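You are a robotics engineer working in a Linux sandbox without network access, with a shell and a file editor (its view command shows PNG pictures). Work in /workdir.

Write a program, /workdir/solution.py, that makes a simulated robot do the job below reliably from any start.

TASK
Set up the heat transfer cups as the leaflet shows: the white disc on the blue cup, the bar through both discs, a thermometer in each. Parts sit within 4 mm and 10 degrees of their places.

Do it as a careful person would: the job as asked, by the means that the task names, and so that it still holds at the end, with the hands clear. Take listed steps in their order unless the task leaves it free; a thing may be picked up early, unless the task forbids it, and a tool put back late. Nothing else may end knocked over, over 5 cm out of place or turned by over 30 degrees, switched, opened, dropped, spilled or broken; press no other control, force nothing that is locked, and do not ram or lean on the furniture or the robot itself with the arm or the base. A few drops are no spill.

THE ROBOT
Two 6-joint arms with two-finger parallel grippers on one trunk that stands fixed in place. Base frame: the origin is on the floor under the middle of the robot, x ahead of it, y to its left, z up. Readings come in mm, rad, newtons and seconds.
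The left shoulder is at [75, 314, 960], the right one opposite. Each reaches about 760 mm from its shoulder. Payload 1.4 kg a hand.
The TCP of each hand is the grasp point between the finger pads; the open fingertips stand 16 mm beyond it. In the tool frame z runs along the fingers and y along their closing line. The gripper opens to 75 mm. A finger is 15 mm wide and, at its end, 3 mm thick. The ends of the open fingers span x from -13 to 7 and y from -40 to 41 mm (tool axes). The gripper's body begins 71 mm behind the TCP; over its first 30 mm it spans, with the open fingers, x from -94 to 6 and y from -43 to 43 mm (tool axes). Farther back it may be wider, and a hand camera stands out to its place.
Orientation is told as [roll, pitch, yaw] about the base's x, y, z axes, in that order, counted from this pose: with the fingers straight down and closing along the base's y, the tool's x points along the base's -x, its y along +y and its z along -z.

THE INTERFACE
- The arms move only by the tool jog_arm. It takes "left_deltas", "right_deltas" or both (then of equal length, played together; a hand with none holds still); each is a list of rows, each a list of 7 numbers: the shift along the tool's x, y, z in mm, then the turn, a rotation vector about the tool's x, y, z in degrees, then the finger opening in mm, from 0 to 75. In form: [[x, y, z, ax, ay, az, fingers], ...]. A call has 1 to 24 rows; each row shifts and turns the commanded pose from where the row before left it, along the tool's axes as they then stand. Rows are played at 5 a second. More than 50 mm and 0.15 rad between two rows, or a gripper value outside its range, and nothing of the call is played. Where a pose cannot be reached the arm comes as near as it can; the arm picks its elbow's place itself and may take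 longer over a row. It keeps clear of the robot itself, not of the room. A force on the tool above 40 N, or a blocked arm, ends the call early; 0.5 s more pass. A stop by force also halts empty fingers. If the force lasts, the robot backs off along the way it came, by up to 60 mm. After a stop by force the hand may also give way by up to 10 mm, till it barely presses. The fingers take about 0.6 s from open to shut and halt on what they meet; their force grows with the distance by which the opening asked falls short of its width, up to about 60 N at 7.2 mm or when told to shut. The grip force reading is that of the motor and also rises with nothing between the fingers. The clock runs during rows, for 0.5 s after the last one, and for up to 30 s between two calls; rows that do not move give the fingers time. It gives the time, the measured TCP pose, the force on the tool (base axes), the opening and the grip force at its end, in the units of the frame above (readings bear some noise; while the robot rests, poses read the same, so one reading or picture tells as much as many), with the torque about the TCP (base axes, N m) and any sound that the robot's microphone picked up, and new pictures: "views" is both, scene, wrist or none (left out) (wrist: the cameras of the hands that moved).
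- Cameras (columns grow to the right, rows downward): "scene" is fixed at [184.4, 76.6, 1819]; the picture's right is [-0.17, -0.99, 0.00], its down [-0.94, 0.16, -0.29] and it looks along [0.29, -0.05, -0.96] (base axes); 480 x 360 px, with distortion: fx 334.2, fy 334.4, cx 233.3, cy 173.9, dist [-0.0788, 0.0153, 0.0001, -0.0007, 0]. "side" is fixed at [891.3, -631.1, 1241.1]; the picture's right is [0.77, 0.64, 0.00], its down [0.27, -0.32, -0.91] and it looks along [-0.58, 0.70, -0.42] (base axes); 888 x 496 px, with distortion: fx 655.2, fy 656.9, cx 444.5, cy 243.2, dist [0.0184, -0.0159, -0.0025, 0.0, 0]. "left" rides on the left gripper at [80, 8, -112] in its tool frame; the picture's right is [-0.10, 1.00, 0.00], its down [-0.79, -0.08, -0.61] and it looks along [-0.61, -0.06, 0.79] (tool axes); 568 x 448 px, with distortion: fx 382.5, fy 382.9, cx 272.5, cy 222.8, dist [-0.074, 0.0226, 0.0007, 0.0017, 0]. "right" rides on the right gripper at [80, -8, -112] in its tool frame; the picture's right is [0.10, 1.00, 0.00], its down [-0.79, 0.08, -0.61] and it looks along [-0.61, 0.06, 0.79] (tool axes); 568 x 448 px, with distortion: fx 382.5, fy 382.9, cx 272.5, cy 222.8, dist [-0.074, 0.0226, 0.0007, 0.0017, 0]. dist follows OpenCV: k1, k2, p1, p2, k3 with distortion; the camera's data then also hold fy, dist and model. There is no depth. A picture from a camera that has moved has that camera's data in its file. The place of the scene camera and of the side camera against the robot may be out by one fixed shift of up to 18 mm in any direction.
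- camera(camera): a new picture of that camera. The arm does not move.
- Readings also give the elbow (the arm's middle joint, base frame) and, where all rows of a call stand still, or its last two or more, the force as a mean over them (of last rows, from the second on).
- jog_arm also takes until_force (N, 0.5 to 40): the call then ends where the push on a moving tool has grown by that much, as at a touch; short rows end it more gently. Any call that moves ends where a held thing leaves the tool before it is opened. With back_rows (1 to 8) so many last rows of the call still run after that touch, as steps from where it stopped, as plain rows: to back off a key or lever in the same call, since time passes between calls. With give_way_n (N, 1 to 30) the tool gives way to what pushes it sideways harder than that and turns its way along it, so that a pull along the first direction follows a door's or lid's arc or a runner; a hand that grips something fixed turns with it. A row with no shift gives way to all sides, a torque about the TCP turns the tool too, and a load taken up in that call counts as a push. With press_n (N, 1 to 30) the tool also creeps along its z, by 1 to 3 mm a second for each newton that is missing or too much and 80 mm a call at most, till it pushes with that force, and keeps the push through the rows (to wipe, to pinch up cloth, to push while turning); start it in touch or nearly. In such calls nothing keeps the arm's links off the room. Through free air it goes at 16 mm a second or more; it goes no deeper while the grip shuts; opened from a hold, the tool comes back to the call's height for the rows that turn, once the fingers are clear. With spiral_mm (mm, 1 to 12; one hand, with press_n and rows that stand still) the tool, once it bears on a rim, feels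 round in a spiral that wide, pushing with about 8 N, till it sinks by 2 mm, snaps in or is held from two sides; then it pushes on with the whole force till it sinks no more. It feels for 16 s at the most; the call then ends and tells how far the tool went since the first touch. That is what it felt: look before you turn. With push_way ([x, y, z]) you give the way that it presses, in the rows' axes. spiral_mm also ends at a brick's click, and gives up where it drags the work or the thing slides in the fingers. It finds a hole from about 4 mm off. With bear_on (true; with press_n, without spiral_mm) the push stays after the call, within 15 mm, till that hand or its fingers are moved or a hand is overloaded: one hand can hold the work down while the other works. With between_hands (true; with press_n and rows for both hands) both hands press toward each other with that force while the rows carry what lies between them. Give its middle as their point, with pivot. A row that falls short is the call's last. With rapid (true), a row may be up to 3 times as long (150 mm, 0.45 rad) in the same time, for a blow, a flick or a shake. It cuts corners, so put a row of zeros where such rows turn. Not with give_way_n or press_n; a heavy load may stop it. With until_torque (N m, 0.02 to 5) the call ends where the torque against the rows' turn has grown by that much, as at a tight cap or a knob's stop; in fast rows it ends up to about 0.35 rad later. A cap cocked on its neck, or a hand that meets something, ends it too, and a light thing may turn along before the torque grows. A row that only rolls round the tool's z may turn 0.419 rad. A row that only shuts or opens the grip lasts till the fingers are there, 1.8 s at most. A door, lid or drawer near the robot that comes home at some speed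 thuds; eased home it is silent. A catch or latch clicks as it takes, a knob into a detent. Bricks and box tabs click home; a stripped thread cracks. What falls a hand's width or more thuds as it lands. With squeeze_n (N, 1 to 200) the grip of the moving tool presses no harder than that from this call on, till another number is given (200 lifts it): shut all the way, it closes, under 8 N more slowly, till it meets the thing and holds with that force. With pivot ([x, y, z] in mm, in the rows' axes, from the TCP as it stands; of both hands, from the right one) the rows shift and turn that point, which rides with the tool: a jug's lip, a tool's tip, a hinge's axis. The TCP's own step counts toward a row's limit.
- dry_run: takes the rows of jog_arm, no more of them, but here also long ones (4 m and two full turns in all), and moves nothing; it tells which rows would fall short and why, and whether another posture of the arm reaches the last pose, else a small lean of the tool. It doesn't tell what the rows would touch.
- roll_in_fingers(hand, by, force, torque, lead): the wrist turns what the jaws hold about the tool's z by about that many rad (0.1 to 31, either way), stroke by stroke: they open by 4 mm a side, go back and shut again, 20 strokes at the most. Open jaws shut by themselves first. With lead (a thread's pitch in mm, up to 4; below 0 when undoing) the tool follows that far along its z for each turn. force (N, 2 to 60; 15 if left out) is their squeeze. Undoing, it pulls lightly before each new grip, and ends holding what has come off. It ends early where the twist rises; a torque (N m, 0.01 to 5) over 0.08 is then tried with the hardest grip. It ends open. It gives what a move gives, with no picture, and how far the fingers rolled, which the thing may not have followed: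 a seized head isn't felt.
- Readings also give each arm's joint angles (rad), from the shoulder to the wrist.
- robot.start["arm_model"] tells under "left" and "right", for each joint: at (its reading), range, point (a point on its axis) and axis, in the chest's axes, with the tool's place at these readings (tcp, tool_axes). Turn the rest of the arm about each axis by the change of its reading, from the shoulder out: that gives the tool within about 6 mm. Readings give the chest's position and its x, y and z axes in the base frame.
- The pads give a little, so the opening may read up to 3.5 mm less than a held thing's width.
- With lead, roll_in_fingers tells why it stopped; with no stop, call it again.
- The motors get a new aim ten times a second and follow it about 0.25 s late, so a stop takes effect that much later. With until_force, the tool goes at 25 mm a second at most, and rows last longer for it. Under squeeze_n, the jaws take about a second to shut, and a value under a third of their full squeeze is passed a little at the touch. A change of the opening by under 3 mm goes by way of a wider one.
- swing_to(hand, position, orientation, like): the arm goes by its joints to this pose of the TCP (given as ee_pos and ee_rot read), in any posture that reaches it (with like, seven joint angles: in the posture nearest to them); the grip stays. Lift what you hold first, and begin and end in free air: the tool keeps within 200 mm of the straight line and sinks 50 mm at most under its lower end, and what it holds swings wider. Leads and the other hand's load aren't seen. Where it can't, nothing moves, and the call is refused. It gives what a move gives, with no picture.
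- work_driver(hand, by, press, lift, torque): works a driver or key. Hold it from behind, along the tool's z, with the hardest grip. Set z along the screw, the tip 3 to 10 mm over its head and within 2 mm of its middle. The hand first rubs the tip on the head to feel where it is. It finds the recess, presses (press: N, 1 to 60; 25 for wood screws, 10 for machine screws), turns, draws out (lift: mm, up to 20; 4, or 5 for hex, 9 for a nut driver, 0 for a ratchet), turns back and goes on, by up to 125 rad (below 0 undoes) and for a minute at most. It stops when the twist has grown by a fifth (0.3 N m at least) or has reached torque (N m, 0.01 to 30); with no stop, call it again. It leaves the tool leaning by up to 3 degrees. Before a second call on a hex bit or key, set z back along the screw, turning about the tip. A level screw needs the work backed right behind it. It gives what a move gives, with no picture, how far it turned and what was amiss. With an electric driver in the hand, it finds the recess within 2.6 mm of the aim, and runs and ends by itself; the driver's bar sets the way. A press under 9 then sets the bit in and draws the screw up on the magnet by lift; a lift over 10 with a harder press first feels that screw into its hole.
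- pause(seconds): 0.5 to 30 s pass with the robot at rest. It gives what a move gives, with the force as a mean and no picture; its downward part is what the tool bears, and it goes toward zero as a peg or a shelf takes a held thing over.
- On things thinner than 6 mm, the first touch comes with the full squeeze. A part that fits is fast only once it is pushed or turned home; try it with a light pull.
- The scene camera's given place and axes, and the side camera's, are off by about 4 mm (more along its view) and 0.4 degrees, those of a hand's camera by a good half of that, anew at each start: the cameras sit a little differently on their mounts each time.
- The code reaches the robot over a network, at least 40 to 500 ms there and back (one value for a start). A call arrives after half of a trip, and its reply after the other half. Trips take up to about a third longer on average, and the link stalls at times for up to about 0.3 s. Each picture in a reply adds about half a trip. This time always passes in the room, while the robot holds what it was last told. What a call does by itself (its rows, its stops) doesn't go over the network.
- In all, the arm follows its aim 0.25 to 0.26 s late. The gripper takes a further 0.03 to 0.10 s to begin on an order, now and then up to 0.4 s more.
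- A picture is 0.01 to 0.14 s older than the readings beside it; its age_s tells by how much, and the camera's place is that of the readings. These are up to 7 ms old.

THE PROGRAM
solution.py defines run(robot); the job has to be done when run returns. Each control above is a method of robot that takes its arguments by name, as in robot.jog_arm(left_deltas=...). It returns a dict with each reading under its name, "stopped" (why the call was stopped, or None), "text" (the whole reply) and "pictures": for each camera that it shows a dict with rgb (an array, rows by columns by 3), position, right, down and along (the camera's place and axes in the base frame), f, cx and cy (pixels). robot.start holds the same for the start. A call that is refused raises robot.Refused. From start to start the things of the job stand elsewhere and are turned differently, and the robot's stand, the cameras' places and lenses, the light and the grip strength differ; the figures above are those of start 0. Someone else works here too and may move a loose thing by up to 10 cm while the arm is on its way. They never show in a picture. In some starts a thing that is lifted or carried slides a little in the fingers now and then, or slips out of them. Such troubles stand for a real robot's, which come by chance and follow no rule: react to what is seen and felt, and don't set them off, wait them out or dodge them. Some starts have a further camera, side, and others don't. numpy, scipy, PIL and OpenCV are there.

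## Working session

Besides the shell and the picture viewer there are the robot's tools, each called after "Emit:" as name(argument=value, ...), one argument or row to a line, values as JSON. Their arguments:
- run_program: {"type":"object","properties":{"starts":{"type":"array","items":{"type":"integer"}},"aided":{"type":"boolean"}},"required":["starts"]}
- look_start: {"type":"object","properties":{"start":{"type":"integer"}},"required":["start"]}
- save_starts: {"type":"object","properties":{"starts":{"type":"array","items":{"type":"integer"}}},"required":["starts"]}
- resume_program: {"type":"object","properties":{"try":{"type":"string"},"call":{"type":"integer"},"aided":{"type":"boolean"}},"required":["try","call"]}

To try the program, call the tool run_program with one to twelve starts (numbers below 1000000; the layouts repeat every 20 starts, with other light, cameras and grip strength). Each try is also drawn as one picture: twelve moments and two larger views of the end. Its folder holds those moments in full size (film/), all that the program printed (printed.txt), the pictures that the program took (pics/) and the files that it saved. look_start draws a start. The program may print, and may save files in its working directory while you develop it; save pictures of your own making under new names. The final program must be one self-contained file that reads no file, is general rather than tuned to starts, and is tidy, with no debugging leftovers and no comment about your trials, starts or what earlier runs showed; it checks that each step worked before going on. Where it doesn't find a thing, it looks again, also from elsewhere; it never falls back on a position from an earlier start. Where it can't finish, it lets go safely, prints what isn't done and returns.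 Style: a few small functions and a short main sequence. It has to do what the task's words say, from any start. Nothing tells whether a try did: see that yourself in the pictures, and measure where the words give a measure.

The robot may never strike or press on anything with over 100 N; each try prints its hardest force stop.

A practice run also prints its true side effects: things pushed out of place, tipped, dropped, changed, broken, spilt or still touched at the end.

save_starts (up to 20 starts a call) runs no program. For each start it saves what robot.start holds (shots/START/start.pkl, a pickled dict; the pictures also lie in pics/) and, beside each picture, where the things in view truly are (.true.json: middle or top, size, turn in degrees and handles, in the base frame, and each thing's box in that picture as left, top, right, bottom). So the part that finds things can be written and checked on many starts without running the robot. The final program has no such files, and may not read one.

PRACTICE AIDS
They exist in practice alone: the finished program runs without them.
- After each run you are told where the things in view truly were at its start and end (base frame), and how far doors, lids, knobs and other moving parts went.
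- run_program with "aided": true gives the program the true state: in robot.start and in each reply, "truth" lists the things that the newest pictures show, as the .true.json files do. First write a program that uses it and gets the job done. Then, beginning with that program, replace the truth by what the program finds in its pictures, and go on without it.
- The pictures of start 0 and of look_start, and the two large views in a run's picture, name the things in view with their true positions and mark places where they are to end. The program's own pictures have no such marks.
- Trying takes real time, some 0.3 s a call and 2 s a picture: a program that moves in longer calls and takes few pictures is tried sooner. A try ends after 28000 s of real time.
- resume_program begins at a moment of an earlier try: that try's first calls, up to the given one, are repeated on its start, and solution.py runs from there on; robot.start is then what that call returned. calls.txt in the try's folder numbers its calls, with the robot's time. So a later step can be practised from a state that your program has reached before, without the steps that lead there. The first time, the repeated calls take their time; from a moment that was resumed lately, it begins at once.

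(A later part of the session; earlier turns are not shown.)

```bash
cd /workdir && cat src/a_geom.py src/b_shapes.py src/c_parts.py
```

```text
"""Sets up the heat transfer cups as the leaflet shows, guided by the hand cameras."""
from itertools import chain

import cv2
import numpy as np
from scipy.linalg import block_diag
from scipy.spatial import ConvexHull
from scipy.spatial.transform import Rotation

X, Y, Z = np.eye(3)
DEG = np.pi / 180
TABLE = 740.0
SIDES = ("left", "right")


class Trouble(Exception):
    """A step did not work out."""


# ---------------------------------------------------------------- poses

def rot(vector):
    return Rotation.from_rotvec(vector).as_matrix()


def rotvec(matrix):
    return Rotation.from_matrix(matrix[..., :3, :3]).as_rotvec()


def pose(turn=np.eye(3), place=(0, 0, 0)):
    """4x4 pose(s) from rotation matrices and positions; both broadcast."""
    place = np.asarray(place, float)
    out = np.zeros(np.broadcast_shapes(turn.shape[:-2], place.shape[:-1]) + (4, 4))
    out[..., :3, :3], out[..., :3, 3], out[..., 3, 3] = turn, place, 1
    return out


def about(axis, angle):
    angle = np.asarray(angle, float)
    return rot(angle.reshape(-1, 1) * axis).reshape(angle.shape + (3, 3))


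def upright(x, y, z, yaw=0.0):
    return pose(about(Z, yaw), np.stack(np.broadcast_arrays(x, y, z), -1))


def shifted(frame, shift):
    return pose(place=shift) @ frame


def inv(frame):
    return np.linalg.inv(frame)


def apply(frame, points):
    return points @ np.swapaxes(frame[..., :3, :3], -1, -2) + frame[..., None, :3, 3]


def unit(vector):
    return vector / np.maximum(np.linalg.norm(vector, axis=-1, keepdims=True), 1e-9)


def wrap(angle):
    return (angle + np.pi) % (2 * np.pi) - np.pi


def yaw_of(frame):
    return np.arctan2(frame[1, 0], frame[0, 0])


def tilt_of(frame):
    return np.arccos(np.clip(frame[2, 2], -1, 1))


def twisted(frame, twist):
    return frame @ pose(rot(twist[3:]), twist[:3])


def adjoint(frame):
    """Carries a twist (shift, turn) given in the frame into the frame's parent."""
    turn, lever = frame[:3, :3], np.cross(frame[:3, 3], frame[:3, :3].T).T
    return np.block([[turn, lever], [np.zeros((3, 3)), turn]])


def between(start, end, count):
    """Evenly spaced poses after start, up to end."""
    shares = np.arange(1, count + 1)[:, None] / count
    return pose(start[:3, :3] @ rot(shares * rotvec(inv(start) @ end)), start[:3, 3] + shares * (end - start)[:3, 3])


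def spread(shift, turn):
    """Standard deviations of a twist from mm and degrees, each one number or three."""
    return np.r_[np.ones(3) * shift, np.ones(3) * turn * DEG]


def standing(shift, turn):
    """The doubt about a thing that rests on the table."""
    return spread((shift, shift, 0.3), (0.1, 0.1, turn))


# ---------------------------------------------------------------- the arms

BASES = {"left": np.array([60.0, 300, 960]), "right": np.array([60.0, -300, 960])}
LIMITS = np.array([[-2.5, 2.5], [-1.536, 2.059], [0.28, 3.054], [-1.536, 1.536],
                   [-1.536, 1.536], [-2.059, 2.059]])
SHOULDER, UPPER, FORE, WRIST, PALM = 20.0, 264.0, np.array([245.0, 0, 60]), 74.0, np.array([44.0, 0, 166.3])
FINGERS_DOWN = np.diag([-1.0, 1, -1])


def links(side, q):
    """Poses of the six joints' links and of the tool."""
    q = np.moveaxis(np.asarray(q), -1, 0)
    steps = [pose(about(Z, q[0]), BASES[side]), pose(about(Y, q[1]), SHOULDER * X),
             pose(about(Y, q[2] - np.pi / 2), UPPER * Z), pose(about(Y, q[3]), FORE),
             pose(about(Z, q[4]), WRIST * X), pose(about(Y, np.pi / 2) @ about(Z, q[5])), pose(place=PALM)]
    for i in range(1, 7):
        steps[i] = steps[i - 1] @ steps[i]
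    return steps


def forward(side, q):
    return links(side, q)[-1]


def joint_twists(side, q):
    """The base-frame twist that each joint causes, as columns."""
    return np.array([adjoint(link)[:, axis] for link, axis in zip(links(side, q), (5, 4, 4, 4, 5, 5))]).T


def inverse(side, tool):
    """Joint angles for tool pose(s); NaN where the arm is too short."""
    x, y, z = (tool[..., :3, i] for i in range(3))
    wrist = tool[..., :3, 3] - PALM[0] * x - PALM[2] * z - BASES[side]
    heading = np.arctan2(wrist[..., 1], wrist[..., 0])
    c, s = np.cos(heading), np.sin(heading)
    dip = wrap(np.arctan2(-z[..., 2], z[..., 0] * c + z[..., 1] * s) - np.pi / 2) + np.pi / 2
    out = np.hypot(wrist[..., 0], wrist[..., 1]) - SHOULDER - WRIST * np.cos(dip)
    up, fore = wrist[..., 2] + WRIST * np.sin(dip), np.linalg.norm(FORE)
    cosine = (out ** 2 + up ** 2 - UPPER ** 2 - fore ** 2) / (2 * UPPER * fore)
    bend = np.where(cosine < 1.03, np.arccos(np.clip(cosine, -1, 1)), np.nan)
    shoulder = np.arctan2(out, up) - np.arctan2(fore * np.sin(bend), UPPER + fore * np.cos(bend))
    elbow = bend + np.arctan2(FORE[2], FORE[0])
    under = -np.stack([np.sin(dip) * c, np.sin(dip) * s, np.cos(dip)], -1)
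    swing = np.arcsin(np.clip(z[..., 1] * c - z[..., 0] * s, -1, 1))
    roll = np.arctan2(-(under * y).sum(-1), (under * x).sum(-1))
    return np.stack([heading, shoulder, elbow, dip + np.pi / 2 - shoulder - elbow, swing, roll], -1)


def read_joints(reply, side):
    turn = Rotation.from_euler("xyz", reply[side + "_ee_rot"]).as_matrix()
    return inverse(side, pose(turn @ FINGERS_DOWN, reply[side + "_ee_pos"]))


def slack(q):
    """How far the joints are from their nearest limit (negative when out of reach)."""
    return np.nan_to_num(np.minimum(q - LIMITS[:, 0], LIMITS[:, 1] - q), nan=-1.0).min(-1)


def hand_turn(yaw, pitch, roll=0.0):
    """The tool's axes: from fingers down, leaning forward by pitch and sideways by roll."""
    return about(Z, yaw) @ about(X, roll) @ about(Y, -np.asarray(pitch)) @ FINGERS_DOWN


# ---------------------------------------------------------------- shapes

# How an edge looks from outside to inside: weights of brightness and of red minus blue.
ANY, LIGHT, DARK, WOOD, BLUE = (0, 0), (1, 0), (-1, 0), (0, 1), (0, -1)
FACETS = 18


def convex(corners):
    """Face planes (n, d) of a convex solid, repeated to a common number."""
    planes = np.unique(ConvexHull(corners).equations.round(5), axis=0)
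    return np.resize(planes, (FACETS, 4))


def edge_rows(points, along, inward, look):
    return np.hstack([np.broadcast_to(a, (len(points), n))
                      for a, n in ((points, 3), (along, 3), (inward, 3), (look, 2))])


def moved_edges(frame, edges):
    return np.hstack([apply(frame, edges[:, :3]), edges[:, 3:6] @ frame[:3, :3].T, edges[:, 6:9] @ frame[:3, :3].T, edges[:, 9:]])


def line(start, end, step):
    count = max(2, int(np.linalg.norm(end - start) / step))
    return start + np.outer((np.arange(count) + 0.5) / count, end - start)


def circle(axis, radius, step):
    """Unit vectors all round an axis."""
    angle = np.linspace(0, 2 * np.pi, max(12, int(2 * np.pi * radius / step)), endpoint=False)
    first = unit(np.cross(axis, Y))
    return np.outer(np.cos(angle), first) + np.outer(np.sin(angle), np.cross(axis, first))


def corner_edges(points, cap, wall, eye, looks):
    """Edges where a cap and a wall meet; looks: of the cap's outline, the wall's and the crease."""
    sight = eye - points
    cap, wall = np.broadcast_to(cap, points.shape), np.broadcast_to(wall, points.shape)
    sees_cap, sees_wall = (sight * cap).sum(1) > 0, (sight * wall).sum(1) > 0
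    cases = (sees_cap & ~sees_wall, -wall), (sees_wall & ~sees_cap, -cap), (sees_cap & sees_wall, -wall)
    return [edge_rows(points, np.cross(cap, wall), inward, look)[seen]
            for (seen, inward), look in zip(cases, looks) if look is not None]


class Tube:
    """A solid cylinder from start to end; caps: the looks of its two rims, which are rounded by bevel."""

    def __init__(self, start, end, radius, look=None, caps=((), ()), bevel=0.0):
        self.start, self.end, self.radius = np.array(start, float), np.array(end, float), radius
        self.axis, self.look, self.caps, self.bevel = unit(self.end - self.start), look, caps, bevel
        rim = (radius - bevel) * circle(self.axis, 16.5, 2 * np.pi)
        self.corners = np.vstack([self.start + rim, self.end + rim])

    def edges(self, eye, step):
        radial, rows = circle(self.axis, self.radius, step), []
        for centre, cap, looks in zip((self.start, self.end), (-self.axis, self.axis), self.caps):
            rows += corner_edges(centre + self.radius * radial - self.bevel * (radial + cap), cap, radial, eye, looks)
        away = eye - self.start - self.axis * ((eye - self.start) @ self.axis)
        graze = np.arccos(min(1.0, self.radius / np.linalg.norm(away)))
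        for sign in (1, -1) if self.look is not None else ():
            out = rot(sign * graze * self.axis) @ unit(away)
            rows.append(edge_rows(line(self.start, self.end, step) + self.radius * out, self.axis, -out, self.look))
        return rows


class Box:
    """A solid box between two corners; caps: its ends that have edges; crease: the look of the top against the walls."""

    def __init__(self, low, high, look=None, crease=None, caps=(Z, -Z)):
        self.centre, self.half = np.add(low, high) / 2, np.subtract(high, low) / 2
        self.look, self.crease, self.caps = look, crease, caps
        self.corners = self.centre + self.half * (2 * np.indices((2, 2, 2)).reshape(3, -1)[::-1].T - 1)

    def edges(self, eye, step):
        rows = []
        for cap, wall in [(c, w) for c in self.caps for w in (X, -X, Y, -Y)] + [(c, w) for c in (X, -X) for w in (Y, -Y)]:
            middle, half = self.centre + self.half * (cap + wall), self.half * np.cross(cap, wall)
            looks = self.look, self.look, self.crease if cap[2] > 0 else None
            rows += corner_edges(line(middle - half, middle + half, step), cap, wall, eye, looks)
        return rows


class Mouth:
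    """A round (size: radius) or oblong (size: half sides) opening in a top face, with a chamfer."""
    corners = None

    def __init__(self, centre, size, chamfer, look=DARK):
        self.centre, self.size, self.chamfer, self.look = np.array(centre, float), size, chamfer, look

    def edges(self, eye, step):
        if eye[2] < self.centre[2] + 0.25 * np.linalg.norm(eye - self.centre):
            return []
        if np.isscalar(self.size):
            outs = circle(Z, self.size, step / 2 if self.size < 10 else step)
            points = self.centre + self.size * outs
        else:
            half = np.r_[self.size, 0]
            sides = [(line(-half * along, half * along, step / 2) + half * out, out) for out, along in ((X, Y), (-X, Y), (Y, X), (-Y, X))]
            points, outs = self.centre + np.vstack([p for p, _ in sides]), np.vstack([0 * p + out for p, out in sides])
        seeming = np.minimum(((eye - points) * outs).sum(1, keepdims=True) / (eye - points)[:, 2:], 1)
        return [edge_rows(points + self.chamfer * seeming * outs, np.cross(Z, outs), -outs, self.look)]


class Placed:
    """A shape under an affine map."""

    def __init__(self, shape, matrix):
        self.shape, self.matrix, self.corners = shape, matrix, apply(matrix, shape.corners)

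    def edges(self, eye, step):
        return [moved_edges(self.matrix, rows) for rows in self.shape.edges(apply(inv(self.matrix), eye[None])[0], step)]


class Sheet:
    """A leaning sheet with these four corners; the room beneath it counts as solid."""

    def __init__(self, outline, look):
        self.outline, self.look = np.array(outline, float), look
        self.corners = np.vstack([self.outline, self.outline * (1, 1, 0)])

    def edges(self, eye, step):
        return [edge_rows(line(start, end, step), unit(end - start), unit(self.outline.mean(0) - (start + end) / 2), self.look)
                for start, end in zip(self.outline, np.roll(self.outline, 1, axis=0))]


# ---------------------------------------------------------------- the kit, each thing from the middle of its foot

WELLS = np.array([(-55, 0, 24), (55, 0, 24)])
SLOT, HOLE = np.array([9, 0, 19]), np.array([-10, 0, 19])
LEG, BLOCK_HOLE, RACK_FLOOR, CUP_FLOOR = 46, 32, 8, 82.6


def disc_shape(look, crease):
    return [Tube(7.85 * Z, 19 * Z, 28.9, look, ((None, look), (look, None, crease)), 0.15),
            Tube(1.3 * Z, 7.85 * Z, 19.7, None, ((None, ANY), ())), Mouth(SLOT, (3.2, 8.75), 0.7), Mouth(HOLE, 3.8, 0.7)]


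def bar_shape():
    bend = Box((18.5, -8, -3.5), (23.5, 8, 3.5), ANY, caps=())
    side = [Box((LEG - 2.5, -8, 0), (LEG + 2.5, 8, 97.7), ANY, caps=(-Z,))]
    side += [Placed(bend, pose(about(Y, -angle * DEG), (LEG - 21, 0, 97.7))) for angle in (10, 30, 50)]
    wrapping = Tube(-30 * X, 30 * X, 13.3, ANY, ((ANY, ANY), (ANY, ANY)), 0.8)
    return ([Placed(piece, upright(0, 0, 0, yaw)) for piece in side for yaw in (0, np.pi)]
            + [Placed(wrapping, pose(np.diag([1, 1, 0.74]), 118.7 * Z))])


SHAPES = {
    "holder": [Box((-110, -48.15, 2.7), (110, 48.15, 24), WOOD, LIGHT)] + [Mouth(well, 30.75, 2) for well in WELLS],
    "sleeve": [Tube(0 * Z, 60 * Z, 30.05, ANY, ((None, ANY), (ANY, None, LIGHT))), Mouth(60 * Z, 25.6, 0)],
    "white cup": [Tube(0 * Z, 75 * Z, 24.6, LIGHT, ((None, LIGHT), (ANY, None, ANY)), 0.15), Mouth(75 * Z, 21.1, 0.8)],
    "blue cup": [Tube(0 * Z, 75 * Z, 24.6, BLUE, ((None, BLUE), (BLUE,)), 0.15), Mouth(75 * Z, 22.2, 0, WOOD)],
    "white disc": disc_shape(LIGHT, LIGHT),
    "black disc": disc_shape(DARK, None),
    "bar": bar_shape(),
    "thermometer": [Tube(10 * Z, 199 * Z, 3.65, ANY, ((), (ANY, ANY))), Tube(0 * Z, 10 * Z, 2.5, WOOD, ((WOOD, WOOD), ())),
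                    Tube(151 * Z, 161 * Z, 7.3, DARK, ((DARK, DARK), (DARK, DARK)))],
    "stand": [Box((-62, -28, 0), (62, 28, 29.6), WOOD, LIGHT)],
    "block": [Box((-28, -55, 0), (28, 55, 44.7), WOOD, LIGHT)],
    "leaflet": [Sheet([(-210, -96, 2), (210, -96, 2), (210, 94, 265), (-210, 94, 265)], LIGHT)],
}
```

```bash
cd /workdir && cat src/g_room.py src/h_arm.py
```

```text
# ---------------------------------------------------------------- the room that an arm needs

# Balls that fill an arm, as link, x, y, z and radius; those of a finger are counted from its pad.
ARM_BALLS = np.array([(1, 0, 0, 150, 36), (1, 0, 0, 205, 38), (1, 0, 0, 264, 48)]
                     + [(2, x, 0, 60, 42) for x in (0, 60, 120, 180, 245)]
                     + [(3, 35, 0, 15, 42), (3, 74, 0, 55, 48), (4, 10, 0, 0, 42), (6, 45, 0, -120, 13)])
CAMERA_BALLS = {"left": (6, 89, 9, -124, 19), "right": (6, 89, -9, -124, 19)}
PALM_BALLS = np.array([(6, -44, 0, -120, 40)] + [(6, x, y, -84, 25) for x in (-74, -44, -14) for y in (-32, 0, 32)])
FINGER_BALLS = np.array([(6, -9, 2, 12, 4), (6, 3, 2, 12, 4), (6, -8, 3, 1, 7), (6, 2, 3, 1, 7), (6, -6, 6, -15, 14),
                         (6, -10, 10, -36, 19), (6, -35, 8, -48, 18), (6, -8, 12, -60, 19), (6, -55, 8, -60, 17), (6, -82, 6, -62, 14)])
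STAND_SOLIDS = solids_of([Box((-140, -435, 780), (166, 435, 858)), Tube((-60, 0, 850), (-60, 0, 1800), 35)]
                         + [Tube(base - 110 * Z, base + 35 * Z, 45) for base in BASES.values()])
BALL_FACES = unit(np.array([n for n in np.indices((3, 3, 3)).reshape(3, -1).T - 1.0 if 1 <= n @ n <= 2]))


def skin(parts):
    """Points spread over the outside of a thing."""
    halves = [np.split(part.corners, 2) for part in parts if part.corners is not None]
    return np.vstack([np.linspace(low, high, 2 + int(np.linalg.norm(high[0] - low[0]) / 30))[:, ::1 + len(low) // 8].reshape(-1, 3)
                      for low, high in halves])


def balls_of(side, opening, load=()):
    """The balls of a whole arm; load: points of what it holds, in the tool's frame."""
    fingers = [(FINGER_BALLS + (0, 0, opening / 2, 0, 0)) * (1, 1, sign, 1, 1) for sign in (1, -1)]
    return np.vstack([ARM_BALLS, CAMERA_BALLS[side], PALM_BALLS, *fingers] + [(6, *point, 0) for point in load])


def ball_centres(side, angles, balls):
    frames = np.stack(links(side, angles), -3)[..., balls[:, 0].astype(int), :3, :]
    return np.einsum("...bij,bj->...bi", frames[..., :3], balls[:, 1:4]) + frames[..., 3]


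def arm_solids(side, angles, opening):
    balls = np.vstack([ARM_BALLS, CAMERA_BALLS[side]])
    reach = ball_centres(side, angles, balls) @ BALL_FACES.T + balls[:, 4:]
    planes = np.dstack([np.broadcast_to(BALL_FACES, reach.shape + (3,)), -reach])
    return np.concatenate([moved_solids(forward(side, angles), hand_solids(opening)), planes])


def distance(points, solids):
    """How far points are at least from the nearest of the solids."""
    columns = np.c_[points.reshape(-1, 3), np.ones(points.size // 3)].T.astype(np.float32)
    gaps = np.full(columns.shape[1], 1e3, np.float32)
    for solid in solids.astype(np.float32):
        np.minimum(gaps, (solid @ columns).max(0), out=gaps)
    return gaps.reshape(points.shape[:-1])


def clearance(side, angles, balls, solids):
    """The least gap between the arm and the table or the solids, for each posture."""
    centres = ball_centres(side, angles, balls)
    return (np.minimum(distance(centres, solids), centres[..., 2] - TABLE) - balls[:, 4]).min(-1)


def short_of(value, enough, scale):
    return (np.maximum(enough - value, 0) / scale) ** 2


def strain(angles):
    """A cost that grows near the joints' limits and is infinite beyond them."""
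    room, elbow = slack(angles), np.nan_to_num(angles[..., 2])
    cost = short_of(room, 0.4, 0.2) + short_of(room, 0.16, 0.04) + short_of(elbow, 1, 0.4) + short_of(elbow, 0.65, 0.08) + short_of(-elbow, -2.3, 0.2)
    return np.where(room > 0.04, cost, np.inf)


def bent_paths(start, goal, bends, count):
    """Joint paths with two arches added to the straight one; they are slow at both ends."""
    share = (1 - np.cos(np.linspace(0, np.pi, count)))[:, None] / 2
    arch = np.sin(np.pi * share) ** 0.8
    return start + share * (goal - start) + arch * ((1 - share) * bends[..., None, 0, :] + share * bends[..., None, 1, :])


def find_path(side, start, goal, balls, solids, load, rng):
    """A short joint path that keeps well clear, and a load upright and low, by narrowing down random arches; None if none is found."""
    mean, sigma = np.zeros((2, 6)), np.array([0.25, 0.35, 0.35, 0.35, 0.25, 0.25]) * np.ones((2, 1))
    least = min(20, clearance(side, np.array([start, goal]), balls, solids).min()) - 4
    best, margin = mean, min(0.06, slack(start), slack(goal)) - 1e-6
    for turn in range(15):
        bends = np.concatenate([[best], mean + sigma * rng.normal(size=(50 if turn else 0, 2, 6))])
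        paths = bent_paths(start, goal, bends, 22)
        gaps = clearance(side, paths, balls, solids)
        steps = np.linalg.norm(np.diff(paths, axis=1) * (400, 450, 350, 200, 200, 100), axis=2)
        squeeze = short_of(gaps, 45, 12) + 50 * np.maximum(margin - slack(paths), 0)
        if load:
            places = forward(side, paths) @ load.local
            squeeze += np.minimum(120 * (1 - places[..., 2, 2]), 8) + (places[..., 2, 3] - TABLE) / 60
        costs = (steps * (1 + squeeze[:, 1:] + squeeze[:, :-1])).sum(1) + 200 * np.maximum(least + 3 - gaps, 0).sum(1)
        order = costs.argsort()
        best = bends[order[0]]
        if turn:
            mean, sigma = bends[order[:8]].mean(0), 0.4 * sigma + 0.6 * bends[order[:8]].std(0)
        path = bent_paths(start, goal, best, 60)
        done = turn > 10 or not load
        if done and clearance(side, path, balls, solids).min() >= (least if turn > 2 else 40) and slack(path).min() >= margin:
            return bent_paths(start, goal, best, 4 + int(steps[order[0]].sum() / 22))[1:]


# ---------------------------------------------------------------- moving an arm

FRICTION = np.array([0.22, 1.25, 0.85, 0.58, 0.5, 0.58]) * DEG
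JITTER = np.array([0.08, 0.12, 0.15, 0.13, 0.15, 0.15]) * DEG
WIGGLE = np.vstack([1.3 * circle(Z, 1, 1), np.zeros(3)])
JOINT_SETS = np.indices((2,) * 6).reshape(6, -1).T[1:]
PARKING = {side: inverse(side, pose(hand_turn(sign * 80 * DEG, 15 * DEG), (110, sign * 585, 1040))) for side, sign in zip(SIDES, (1, -1))}


class Arm(Hand):
    """Moves an arm by its joints and learns how far each trails its command in either direction."""

    def __init__(self, world, robot, side):
        super().__init__(world, side, np.full(6, 2.2 * DEG))
        self.world, self.robot, self.reply = world, robot, robot.start
        self.joints = self.command = read_joints(robot.start, side)
        self.lags, self.grip, self.load = np.array([-FRICTION, FRICTION]), 75.0, None
        mount = inv(self.pose()) @ camera_pose(robot.start["pictures"][side])
        self.camera = Frame(world, self, mount, spread(1.7, 0.25))

    def read(self, reply):
        joints = read_joints(reply, self.side)
        travel = np.abs(joints - self.joints)
        drift = 0.12 * np.linalg.norm(travel) + 0.003 * np.minimum(travel / DEG, 1)
        self.world.loosen(self, np.sqrt(drift) * DEG)
        self.reply, self.joints, self.opening = reply, joints, max(reply[self.side + "_opening"], 0)

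    def play(self, commands=(), rest=3, **options):
        """Sends joint commands as rows, followed by rows that stand still."""
        stops = np.array([self.command, *commands])
        steps = inv(forward(self.side, stops[:-1])) @ forward(self.side, stops[1:]) if len(commands) else []
        counts = [1 + int(max(np.linalg.norm(step[:3, 3]) / 44, np.linalg.norm(rotvec(step)) / 0.125)) for step in steps]
        aims = np.vstack([stops[:1]] + [np.linspace(a, b, n + 1)[1:] for a, b, n in zip(stops, stops[1:], counts)] + [stops[-1:]] * rest)
        for first in range(0, len(aims) - 1, 24):
            tools = forward(self.side, aims[first:first + 25])
            steps = inv(tools[:-1]) @ tools[1:]
            rows = np.c_[steps[:, :3, 3], rotvec(steps) / DEG, np.full(len(steps), self.grip)]
            self.read(self.robot.jog_arm(**{self.side + "_deltas": rows.tolist()}, **options))
            self.command = aims[first + len(rows)]
            if self.reply["stopped"] or "as far as the arm can" in self.reply["text"]:
                self.command = self.joints
                raise Trouble("the %s arm stopped: %s" % (self.side, self.reply["stopped"] or "out of reach"))

    def follow(self, path, rest=3, free=True):
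        """Follows true joint angles, leading each joint by its friction; free: nothing is touched."""
        lag, at, way, commands = self.command - self.joints, self.joints, np.zeros(6), []
        for goal in np.array(path) - self.offsets:
            moves = np.abs(goal - at) > 0.07 * DEG
            way, at = np.where(moves, np.sign(goal - at), way), np.where(moves, goal, at)
            lag = np.where(moves, np.where(way > 0, self.lags[1], self.lags[0]), lag)
            commands.append(at + lag)
        self.play(commands, rest)
        if free:
            error = np.abs(way) * np.clip(at - self.joints, -DEG, DEG)
            self.lags = self.lags + error * np.where([way < 0, way > 0], 0.6, 0.3)

    def reaches(self, tools):
        return slack(inverse(self.side, tools) - self.offsets) > 0.025

    def glide(self, goal, step=10, rest=3, free=True):
        """Moves the tool along a straight line."""
        offset = inv(self.pose()) @ goal
        count = 2 + int(max(np.linalg.norm(offset[:3, 3]), 250 * np.linalg.norm(rotvec(offset))) / step)
        tools = between(self.pose(), goal, count)
        if not self.reaches(tools).all():
            raise Trouble("a place is out of the %s arm's reach" % self.side)
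        self.follow(inverse(self.side, tools), rest, free)

    def rates(self, frame):
        """The twist that each joint gives to a frame on the tool, in that frame's axes."""
        return adjoint(inv(self.pose() @ frame)) @ joint_twists(self.side, self.angles())

    def trim(self, goal, frame, weights, tolerance, tries):
        """Corrects the pose of a frame on the tool; as joints stick and slip, as few as possible are turned.

        An error along the shoulder's own arc counts little. Gives the number of corrections."""
        for count in range(tries):
            offset, rates = inv(self.pose() @ frame) @ goal, self.rates(frame)
            arc, upward = unit(weights * rates[:, 1]), np.where(rates[2] < -20, -1, 1)
            metric = (np.eye(6) - 0.72 * np.outer(arc, arc)) * weights
            rates, miss = metric @ rates, metric @ np.r_[offset[:3, 3], rotvec(offset)]
            dev("trim", self, miss)
            if np.linalg.norm(miss) < tolerance:
                return count
            sets = rates * JOINT_SETS[:, None]
            turns = np.linalg.solve(sets.swapaxes(1, 2) @ sets + 150 * np.eye(6), (miss @ sets)[..., None])[..., 0]
            best = np.argmin(((turns @ rates.T - miss) ** 2).sum(1) + 0.6 * ((sets * JITTER) ** 2).sum((1, 2)))
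            end, run_up = self.angles() + turns[best], 0.6 * DEG * upward * JOINT_SETS[best]
            self.follow([end + run_up, end + run_up, end + run_up / 2, end], rest=1)
        return tries

    def sink(self, frame, depth, wiggle):
        """Lowers a frame on the tool by the shoulder alone; if asked, other joints wiggle it meanwhile."""
        rates = self.rates(frame)[:3]
        turns = (WIGGLE if wiggle else WIGGLE[-1:]) @ np.linalg.pinv(rates * (1, 0, 1, 1, 0, 0), 0.15).T
        self.follow(self.angles() + turns - np.eye(6)[1] * depth / rates[2, 1], rest=2, free=False)

    def relax(self):
        """Commands each joint to where it is, so that it neither pushes nor is about to slip."""
        self.play([self.joints + self.lags.mean(0)], rest=0)

    def balls(self):
        load = apply(self.load.local, skin(SHAPES[self.load.kind])) if self.load else ()
        return balls_of(self.side, self.opening, load)

    def travel(self, goal):
        """Goes round all obstacles to these joint angles."""
        solids = self.world.solids(but=[self, self.load])
        for load in (self.load, self.load, None):
            path = find_path(self.side, self.angles(), goal, self.balls(), solids, load, self.world.rng)
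            if path is not None:
                return self.follow(path, rest=4)
        raise Trouble("no free way for the %s arm" % self.side)

    def park(self):
        if np.abs(self.angles() - PARKING[self.side]).max() > 0.2:
            self.travel(PARKING[self.side])

    def fingers(self, opening, squeeze=30):
        self.grip = float(min(opening, 75))
        self.play(rest=6, squeeze_n=squeeze)

    def picture(self):
        self.play(rest=1, views="wrist")
        picture = Picture(self.reply["pictures"][self.side], self.camera)
        picture.cover(moved_solids(self.pose(), hand_solids(self.opening)))
        return picture
```

```bash
cd /workdir && cat src/i_look.py src/j_plan.py
```

```text
# ---------------------------------------------------------------- looking

SIGHT = np.array([-0.47, 0, 0.883])
VIEWS = np.array([(azimuth * DEG, dip * DEG, scale) for azimuth in range(0, 360, 12) for dip in (15, 27, 39, 51, 63, 75)
                  for scale in (1, 1.2, 1.5, 1.9, 2.3)])
SWEEP = [(450, 250), (450, -250), (300, 0), (600, 0), (280, 420), (280, -380), (620, 380), (650, -330), (480, 560), (480, -540)]

KIT = ("leaflet", "holder", "stand", "block", "blue cup", "white disc", "black disc", "sleeve", "sleeve", "white cup",
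       "bar", "thermometer", "thermometer")
PLAY = {"bar": spread((0.7, 0.7, 0.3), (1.5, 0.2, 0.7)), "thermometer": spread((0.6, 0.6, 0.4), (1.8, 1.8, 0))}


class Seat:
    """Where a part goes: depth mm down openings, each a thing and a point on it; facing: a frame and a turn."""

    def __init__(self, openings, depth, facing=None, posture=np.eye(4)):
        self.openings, self.depth, self.facing, self.posture, self.spin = openings, depth, facing, posture, 0.0
        self.base = openings[0][0]

    def pose(self, height=0.0):
        points = np.array([thing.point(point) for thing, point in self.openings])
        along = points[-1] - points[0]
        yaw = yaw_of(self.facing[0].pose()) + self.facing[1] if self.facing else np.arctan2(along[1], along[0])
        return upright(*points.mean(0) + (height - self.depth) * Z, yaw) @ self.posture @ upright(0, 0, 0, self.spin)


class Bench:
    """The robot and what it knows of the kit."""

    def __init__(self, robot):
        self.robot, self.world = robot, World()
        self.arms = [Arm(self.world, robot, side) for side in SIDES]
        self.scene = Frame(self.world, None, camera_pose(robot.start["pictures"]["scene"]), spread(9, 0.4))
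        self.table = Frame(self.world, None, upright(0, 0, TABLE), np.zeros(6))
        self.things = [Frame(self.world, None, NOWHERE, np.zeros(6), kind) for kind in KIT]
        self.holder, stand, block = self.find("holder", "stand", "block")
        self.racks = [Seat([(stand, (x, 0, HEIGHTS["stand"])) for x in (-LEG, LEG)], HEIGHTS["stand"] - RACK_FLOOR)]
        self.racks += [Seat([(block, (0, y, HEIGHTS["block"]))], HEIGHTS["block"] - RACK_FLOOR) for y in (BLOCK_HOLE, -BLOCK_HOLE)]
        self.seats = dict(zip(self.find("bar", "thermometer"), self.racks))
        self.missing, self.fallen, self.turned, self.places, self.overviews = set(), set(), set(), [], []
        self.reseat()

    def find(self, *kinds):
        return [thing for kind in kinds for thing in self.things if thing.kind == kind]

    def other(self, arm):
        return self.arms[1 - self.arms.index(arm)]

    def nearest_arm(self, point):
        return min(self.arms, key=lambda arm: np.linalg.norm(point - BASES[arm.side]))

    def around(self, point, radius):
        return [thing for thing in self.things if thing.kind != "leaflet" and np.linalg.norm((thing.point() - point)[:2]) < radius]

    def lose(self, part):
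        """Notes that a part has fallen; it may no longer be upright."""
        self.world.settle(part, None, part.pose(), np.zeros(6))
        self.seats.pop(part, None)
        self.missing.add(part)
        self.fallen.update([part] if part.kind in LYING else [])

    def reseat(self):
        """Takes each seated part to be somewhere within its play again, as any touch may shift it."""
        self.world.loosen(self.holder, standing(0.3, 0.1))
        for part, seat in self.seats.items():
            place = upright(*seat.pose()[:3, 3], yaw_of(part.pose() if seat.facing else seat.pose()))
            play = PLAY.get(part.kind, spread((0.6, 0.6, 0.15), (0.3, 0.3, 2 * bool(seat.facing))))
            self.world.settle(part, seat.base, place, play, pose(place=0.7 * seat.depth * Z))


def vantage(bench, arm, points, span, dip, past=(), cost=lambda azimuth: 0, solids=None):
    """Joint angles from which the hand camera sees the points, about span mm off and dip steep; None if there are none."""
    azimuths, dips, scales = VIEWS.T
    turns = hand_turn(azimuths, np.arccos(-SIGHT[0]) - dips)
    eyes = np.mean(points, axis=0) - span * scales[:, None] * (turns @ SIGHT)
    angles = inverse(arm.side, pose(turns, eyes - turns @ arm.camera.local[:3, 3]))
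    costs = strain(angles - arm.offsets) + ((dips - dip) / (22 * DEG)) ** 2 + 3 * (scales - 1) + cost(azimuths)
    fit = np.isfinite(costs)
    angles, eyes, costs = angles[fit], eyes[fit], costs[fit]
    gaps = clearance(arm.side, angles, arm.balls(), bench.world.solids(but=[arm]) if solids is None else solids)
    costs += np.where(gaps > 24, short_of(gaps, 55, 15), np.inf) + 0.3 * np.abs(angles - arm.angles()).sum(1)
    costs += 12 * hidden(np.array(points), eyes[:, None], bench.world.solids(but=[arm, *past])).mean(1)
    return angles[costs.argmin()] if np.isfinite(costs).any() else None


def bearing(arm, point):
    """The direction in which a hand's camera sees a point."""
    sight = point - arm.camera.point()
    return np.arctan2(sight[1], sight[0])


def unlike(bearings):
    """A cost for looking again from one of these directions."""
    return lambda azimuth: sum(4 * np.cos((azimuth - old) / 2) ** 16 for old in bearings)


def find_slot(bench, picture, disc):
    """Turns a disc's model until its slot and hole lie on those in the picture."""
    relative = inv(picture.camera.pose()) @ disc.pose()
    edges = np.vstack([rows for part in SHAPES[disc.kind][2:] for rows in part.edges(1000 * Z, 2.0)])
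    angles, scores = np.arange(0, 360, 6) * DEG, []
    for angle in angles:
        pixels, normals = picture.outline(moved_edges(relative @ upright(0, 0, 0, angle), edges))
        inner, outer = (cv2.remap(picture.rgb, (pixels + k * normals)[None].astype(np.float32), None, cv2.INTER_LINEAR) for k in (2, -2))
        scores.append(np.tanh(np.log((outer.sum(2) + 9) / (inner.sum(2) + 9)) / 0.25).mean())
    best, scores = np.argmax(scores), np.array(scores)
    rival = scores[np.abs(wrap(angles - angles[best])) > 35 * DEG].max()
    dev("slot", disc, angles[best], scores[best], rival)
    if scores[best] < rival + 0.04:
        return False
    if disc not in bench.turned or abs(wrap(angles[best])) > 10 * DEG:
        bench.world.turn(disc, upright(0, 0, 0, angles[best]))
        bench.world.loosen(disc, spread(0, (0, 0, 5)))
        bench.turned.add(disc)
    return True


def look(bench, arm, things):
    """Fits things to a new picture of a hand's camera, and notes those that are gone; gives the picture and those that fit."""
    world, picture, seen = bench.world, arm.picture(), []
    dev("before", bench, picture, things)
    for root in sorted({thing.root() for thing in things}, key=bench.things.index):
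        found = world.see(picture, world.family(root))
        if found:
            bench.missing.discard(root)
        elif root.parent is None and len(Match(world, picture, [root]).visible_edges()[0]) > 70:
            bench.missing.add(root)
            dev("missing", root.kind)
        if found and "disc" in root.kind and root.parent is None:
            found = world.see(picture, found) if find_slot(bench, picture, root) else []
        seen += found
    dev("picture", bench, picture)
    return picture, seen


def inspect(bench, arm, thing, cost=lambda azimuth: 0):
    """Takes a hand to see a thing and its neighbours."""
    height = HEIGHTS[thing.kind]
    points = [thing.point(share * height * Z) for share in (0.3, 0.6, 1)]
    bench.other(arm).park()
    view = vantage(bench, arm, points, 210 + 0.5 * height, (35 if points[2][2] > TABLE + 100 else 55) * DEG, [thing, thing.parent], cost)
    if view is None:
        raise Trouble("the %s hand finds no place from which to see the %s" % (arm.side, thing.kind))
    arm.travel(view)
    return look(bench, arm, bench.around(thing.point(), 170))


def overview(bench):
    """A picture of the scene camera with the arms out of the way."""
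    for arm in bench.arms:
        arm.park()
    picture = Picture(bench.robot.camera(camera="scene")["pictures"]["scene"], bench.scene)
    picture.cover(bench.world.solids())
    bench.overviews.append(picture.rgb)
    return picture


def sweep(bench, places, span):
    """Yields those of the places on the table that a hand can see from above, each with its picture."""
    tried = []
    for place in places:
        point = bench.table.point((*place, 0))
        arm = bench.nearest_arm(point)
        bench.other(arm).park()
        view = vantage(bench, arm, [point], span, 60 * DEG, cost=unlike([old for there, old in tried if there is place]))
        if view is not None:
            arm.travel(view)
            tried.append((place, bearing(arm, point)))
            picture = look(bench, arm, bench.around(point, 250))[0]
            picture.cover(bench.world.solids(but=[arm]))
            yield place, picture


def find_standing(bench, things):
    """Finds things with the scene camera and, failing that, with the hands' cameras."""
    for _, picture in chain([(None, overview(bench))], sweep(bench, SWEEP, 420)):
        bench.missing -= {thing for thing in things if thing in bench.missing and spot(bench.world, picture, thing)}
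        dev("picture", bench, picture)
        if not bench.missing.intersection(things):
            return


def find_mouth(bench, arm, cup):
    """Sees a fallen cup or sleeve end on, to tell which way its mouth points."""
    heading, tried = np.arctan2(cup.pose()[1, 2], cup.pose()[0, 2]), []
    for _ in range(3):
        picture = inspect(bench, arm, cup, lambda azimuth: 25 * np.sin(azimuth - heading) ** 2 + 5 * unlike(tried)(azimuth))[0]
        if face_mouth(bench.world, picture, cup):
            return
        tried.append(bearing(arm, cup.point()))


def find_fallen(bench, part):
    """Finds a part that has fallen, first where the scene camera shows something new."""
    twice = [place for place in odd_places(overview(bench), bench.overviews[0]) for _ in range(2)]
    for place, picture in sweep(bench, twice + SWEEP, 330):
        found = seek(bench.world, picture, part, place)
        dev("picture", bench, picture)
        if found:
            if part.kind not in PLAY:
                find_mouth(bench, picture.camera.parent, part)
            return bench.missing.discard(part)


def survey(bench):
    """Finds the missing things."""
    missing = [thing for thing in bench.things if thing in bench.missing]
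    for thing in missing:
        thing.parent, thing.local = None, NOWHERE @ upright(0, 0, 0, yaw_of(thing.pose()))
    if set(missing) - bench.fallen:
        find_standing(bench, [thing for thing in missing if thing not in bench.fallen])
    for thing in missing:
        if thing in bench.missing and thing.kind in LYING:
            bench.fallen.add(thing)
            find_fallen(bench, thing)
        if thing in bench.missing:
            raise Trouble("the %s is nowhere to be seen" % thing.kind)


def locate(bench, thing, arm=None):
    """Sees a thing from near by; where it is not found, it is looked for anew."""
    tried = []
    for _ in range(5):
        bench.reseat()
        hand = arm or bench.nearest_arm(thing.point())
        picture, seen = inspect(bench, hand, thing, unlike(tried))
        if thing in seen and not bench.missing:
            return picture
        tried.append(bearing(hand, thing.point()))
        if len(tried) % 2 == 0 and thing.root() not in seen:
            bench.missing.add(thing.root())
        if len(tried) == 4 and thing not in seen and thing.kind in HOLDS:
            bench.lose(thing)
        survey(bench)
    raise Trouble("the %s is not recognised" % thing.kind)


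def read_label(bench):
    """Sees the holder with both hands, and turns its model so that the red label is at -y; tells whether that worked."""
    holder, votes = bench.holder, []
    faces = [np.array([(x, y, 13) for x in np.linspace(-100, 100, 41)]) for y in (-49, 49)]
    for arm in 2 * bench.arms:
        picture, seen = inspect(bench, arm, holder, lambda azimuth: (1 + len(votes)) * np.cos(azimuth - yaw_of(holder.pose())) ** 2)
        if holder not in seen:
            picture = locate(bench, holder, arm)
        eye = (inv(holder.pose()) @ arm.camera.pose())[:3, 3]
        points = apply(holder.pose(), faces[int(eye[1] > 0)])
        colours = picture.colours(points[~hidden(points, arm.camera.point(), bench.world.solids(but=[arm, holder]))])
        plain = len(colours) > 8 and abs(eye[1]) > 49 + 0.15 * np.linalg.norm(eye)
        red = plain and np.mean(colours[:, 0] > 2.4 * colours[:, 1]) > 0.25
        dev("label", eye, colours)
        votes.append(plain * (1 + red) * (1 if red == (eye[1] < 0) else -1))
        if len(votes) > 1 and sum(votes):
            bench.world.turn(holder, upright(0, 0, 0, np.pi * (sum(votes) < 0)))
            return True
    return False


def get_bearings(bench):
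    """Finds the kit and gauges both arms against the holder; begins anew if the holder was moved meanwhile."""
    memory = bench.world.memory()
    for _ in range(3):
        bench.world.recall(memory)
        bench.missing, bench.turned = set(bench.things) - set(bench.seats), set()
        survey(bench)
        before = inv(bench.scene.pose()) @ bench.holder.pose()
        labelled = read_label(bench)
        bench.missing.add(bench.holder)
        survey(bench)
        change = inv(before) @ inv(bench.scene.pose()) @ bench.holder.pose()
        dev("change", change[:3, 3], yaw_of(change) / DEG)
        if labelled and np.linalg.norm(change[:2, 3]) < 7 and abs(change[1, 0]) < 3 * DEG:
            bench.places = [thing.point() for thing in bench.things[1:-3]]
            return
    raise Trouble("the holder's place and label cannot be made out")


# ---------------------------------------------------------------- choosing a grip

# For each part: the height at which it is held, how deep in the fingers, and the least and most opening with it.
HOLDS = {"sleeve": (48, 2, 55, 64), "white cup": (68, 10, 44, 53), "blue cup": (68, 10, 44, 53), "white disc": (15, 10, 52.5, 62),
         "black disc": (15, 10, 52.5, 62), "bar": (119, 4, 15, 30), "thermometer": (187, 2, 3.5, 11)}
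YAWS, PITCHES = np.arange(0, 360, 6) * DEG, np.r_[-88:0:8, 0:90:4] * DEG
BAR_LEANS = np.array([(pitch, roll) for pitch in range(-48, 49, 8) for roll in range(-90, 91, 6)]) * DEG
OTHER_HOLDS = {"bar": [], "thermometer": [pose(place=-55 * Z), pose(place=-105 * Z)]}
STANDOFF, HOVER = 45, 22


def grips(kind, place):
    """The ways to hold a part that has this pose, as tool poses in its frame and their costs; the second axis runs round it."""
    height, depth = HOLDS[kind][:2]
    if kind == "bar":
        yaws, (pitches, rolls) = np.array([0, np.pi]), BAR_LEANS.T[..., None]
        costs = (pitches / 0.6) ** 2 + (rolls / 0.5) ** 2 + short_of(-np.abs(rolls), -1.05, 0.1) * (not has_toppled(place))
    else:
        yaws, pitches, rolls = YAWS, PITCHES[:, None], 0.0
        costs = ((pitches - 0.28) / 0.5) ** 2
    tools, costs = pose(hand_turn(yaws, pitches, rolls), height * Z) @ pose(place=(3, 0, -depth)), costs + 0 * yaws
    if not has_toppled(place):
        return tools @ pose(place=-6 * (kind == "thermometer") * np.sin(pitches[..., None]) ** 20 * Z), costs
    others = OTHER_HOLDS.get(kind, [end_over_end(kind)])
    tools, costs = np.vstack([change @ tools for change in [np.eye(4), *others]]), np.vstack([costs] + [costs + 10] * len(others))
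    placed = place @ tools
    tips = apply(placed, patch((-13, 7), (-open_width(kind) / 2, open_width(kind) / 2), 16))[..., 2].min(-1)
    back = np.maximum(TABLE + 0.5 - tips, 0) / np.maximum(-placed[..., 2, 2], 0.1)
    fit = depth + back < 15
    return tools @ pose(place=-(fit * back)[..., None] * Z), np.where(fit, costs / 4 + short_of(-back, -8, 1.5), np.inf)


def open_width(kind):
    return min(75, HOLDS[kind][3] + 22)


def effort(bench, arm, part, place, tools, rise):
    """The cost of each way to hold a part at a place, to rise with it and to leave it."""
    tools = place @ tools
    angles = inverse(arm.side, np.array([tools, tools @ pose(place=-STANDOFF * Z), shifted(tools, rise * Z)]))
    costs = strain(angles - arm.offsets).max(0)
    fit = np.isfinite(costs)
    own = moved_solids(place, SOLIDS[part.kind][:2 if part.kind == "bar" else 0])
    balls, solids = balls_of(arm.side, open_width(part.kind)), np.concatenate([bench.world.solids(but=[part, *bench.arms]), own])
    tips = balls[:, 4] < 15
    gaps = np.minimum(clearance(arm.side, angles[:, fit], balls[~tips], solids), 4 * clearance(arm.side, angles[:, fit], balls[tips], solids)).min(0)
    costs[fit] += np.where(gaps > -2, short_of(gaps, 24, 10) + short_of(gaps, 9, 2), np.inf)
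    return costs


def rise_of(part):
    """How far a part is lifted to come clear of what it stands in."""
    rim = part.parent.point(HEIGHTS[part.parent.kind] * Z)[2] if part.parent else TABLE
    return 12 + max(rim - part.point()[2], 50 if has_toppled(part.pose()) else 10)


def seat_effort(bench, arm, part, seat, tools):
    seat.spin = 0.0
    return effort(bench, arm, part, seat.pose(), tools, seat.depth + HOVER + 5)


def free_spots(bench, part):
    """Empty spots on the table, within the area that the kit took up; the handiest come first."""
    pairs = np.array(bench.places)[bench.world.rng.integers(len(bench.places), size=(300, 2))]
    spots = pairs[:, 0] + bench.world.rng.random((300, 1)) * (pairs[:, 1] - pairs[:, 0])
    gaps = np.min([distance(spots + height * Z, bench.world.solids(but=[part, *bench.arms])) for height in (15, 90)], axis=0)
    return sorted(spots[gaps > 62, :2], key=lambda point: np.linalg.norm(point - (380, 0)))[:60:6]


def standing_stops(bench, part):
    """Empty places where a part can stand for a while."""
    if part.kind not in PLAY:
        return [Seat([(bench.table, (*place, 0))], 0) for place in free_spots(bench, part)]
    holes = [Seat([(disc, HOLE)], CUP_FLOOR) for disc in bench.seats if "disc" in disc.kind]
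    stops = bench.racks[:1] if part.kind == "bar" else bench.racks[1:] + holes
    return [stop for stop in stops if all(thing.kind != part.kind for thing in bench.around(stop.pose()[:3, 3], 12) if thing in bench.seats)]


def lying_stops(bench, part):
    """Places where a toppled part can be laid down, to be taken again another way."""
    places, solids = [part.point(MIDDLES[part.kind])[:2]] + free_spots(bench, part)[::2], bench.world.solids(but=[part, *bench.arms])
    stops = [Seat([(bench.table, (*place, 0))], 0, posture=posture) for place in places for posture in lying(part.kind, 45)]
    return [stop for stop in stops if distance(apply(stop.pose(), skin(SHAPES[part.kind])), solids).min() > 15]


def plan_move(bench, part, seat, spurned):
    """The arm and grip that take a part to its seat, or else to a stop on the way: (arm, grip, seat)."""
    def efforts(place, tools):
        return np.array([seat_effort(bench, arm, part, place, tools) for arm in bench.arms])

    def spun(cost):
        return cost if seat.facing else cost.min(2, keepdims=True)

    def least():
        return min(options, key=lambda option: option[0].min())

    toppled, (tools, costs) = has_toppled(part.pose()), grips(part.kind, part.pose())
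    taking = costs + [effort(bench, arm, part, part.pose(), tools, rise_of(part) + 5) for arm in bench.arms]
    for arm, approach in spurned:
        taking[bench.arms.index(arm)] += 6 * np.maximum((part.pose() @ tools)[..., :3, 2] @ approach, 0) ** 30
    seating = spun(efforts(seat, tools))
    options, onward = [(taking + seating, seat, 0)], seating
    for stop in standing_stops(bench, part) if least()[0].min() > 6 else ():
        there = efforts(stop, tools)
        for steps in range(0, len(YAWS), 2) if seat.facing else [0]:
            turned = np.roll(there, -steps, 2)
            rest = spun(turned) + 5 + (0 if toppled else (costs + turned + seating).min())
            options.append((taking + rest, stop, steps))
            onward = np.minimum(onward, rest)
    for stop in lying_stops(bench, part) if toppled and least()[0].min() > 20 else ():
        regrips, recosts = grips(part.kind, stop.pose())
        options.append((taking + spun(efforts(stop, tools)) + 10 + (recosts + efforts(stop, regrips) + onward).min(), stop, 0))
    total, target, steps = least()
    if not np.isfinite(total.min()):
        raise Trouble("the %s is out of reach" % part.kind)
    if seat.facing and target is not seat:
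        target.facing = bench.table, YAWS[steps]
    hand, *grip = np.unravel_index(total.argmin(), total.shape)
    dev("plan", part, bench.arms[hand], tools[tuple(grip)], total.min(), target is seat)
    return bench.arms[hand], tools[tuple(grip)], target


def choose_spin(bench, arm, part, seat):
    """Picks the turn about the upright in which a held part is best put down; gives its cost."""
    spins = np.radians([0] if seat.facing else [0, 180] if part.kind == "bar" else range(0, 360, 5))
    tools = upright(0, 0, 0, spins) @ inv(part.local)
    costs = seat_effort(bench, arm, part, seat, tools)
    costs += np.nan_to_num(inverse(arm.side, seat.pose() @ tools)[:, 4:] ** 2).sum(1)
    seat.spin = spins[costs.argmin()]
    return costs.min()
```

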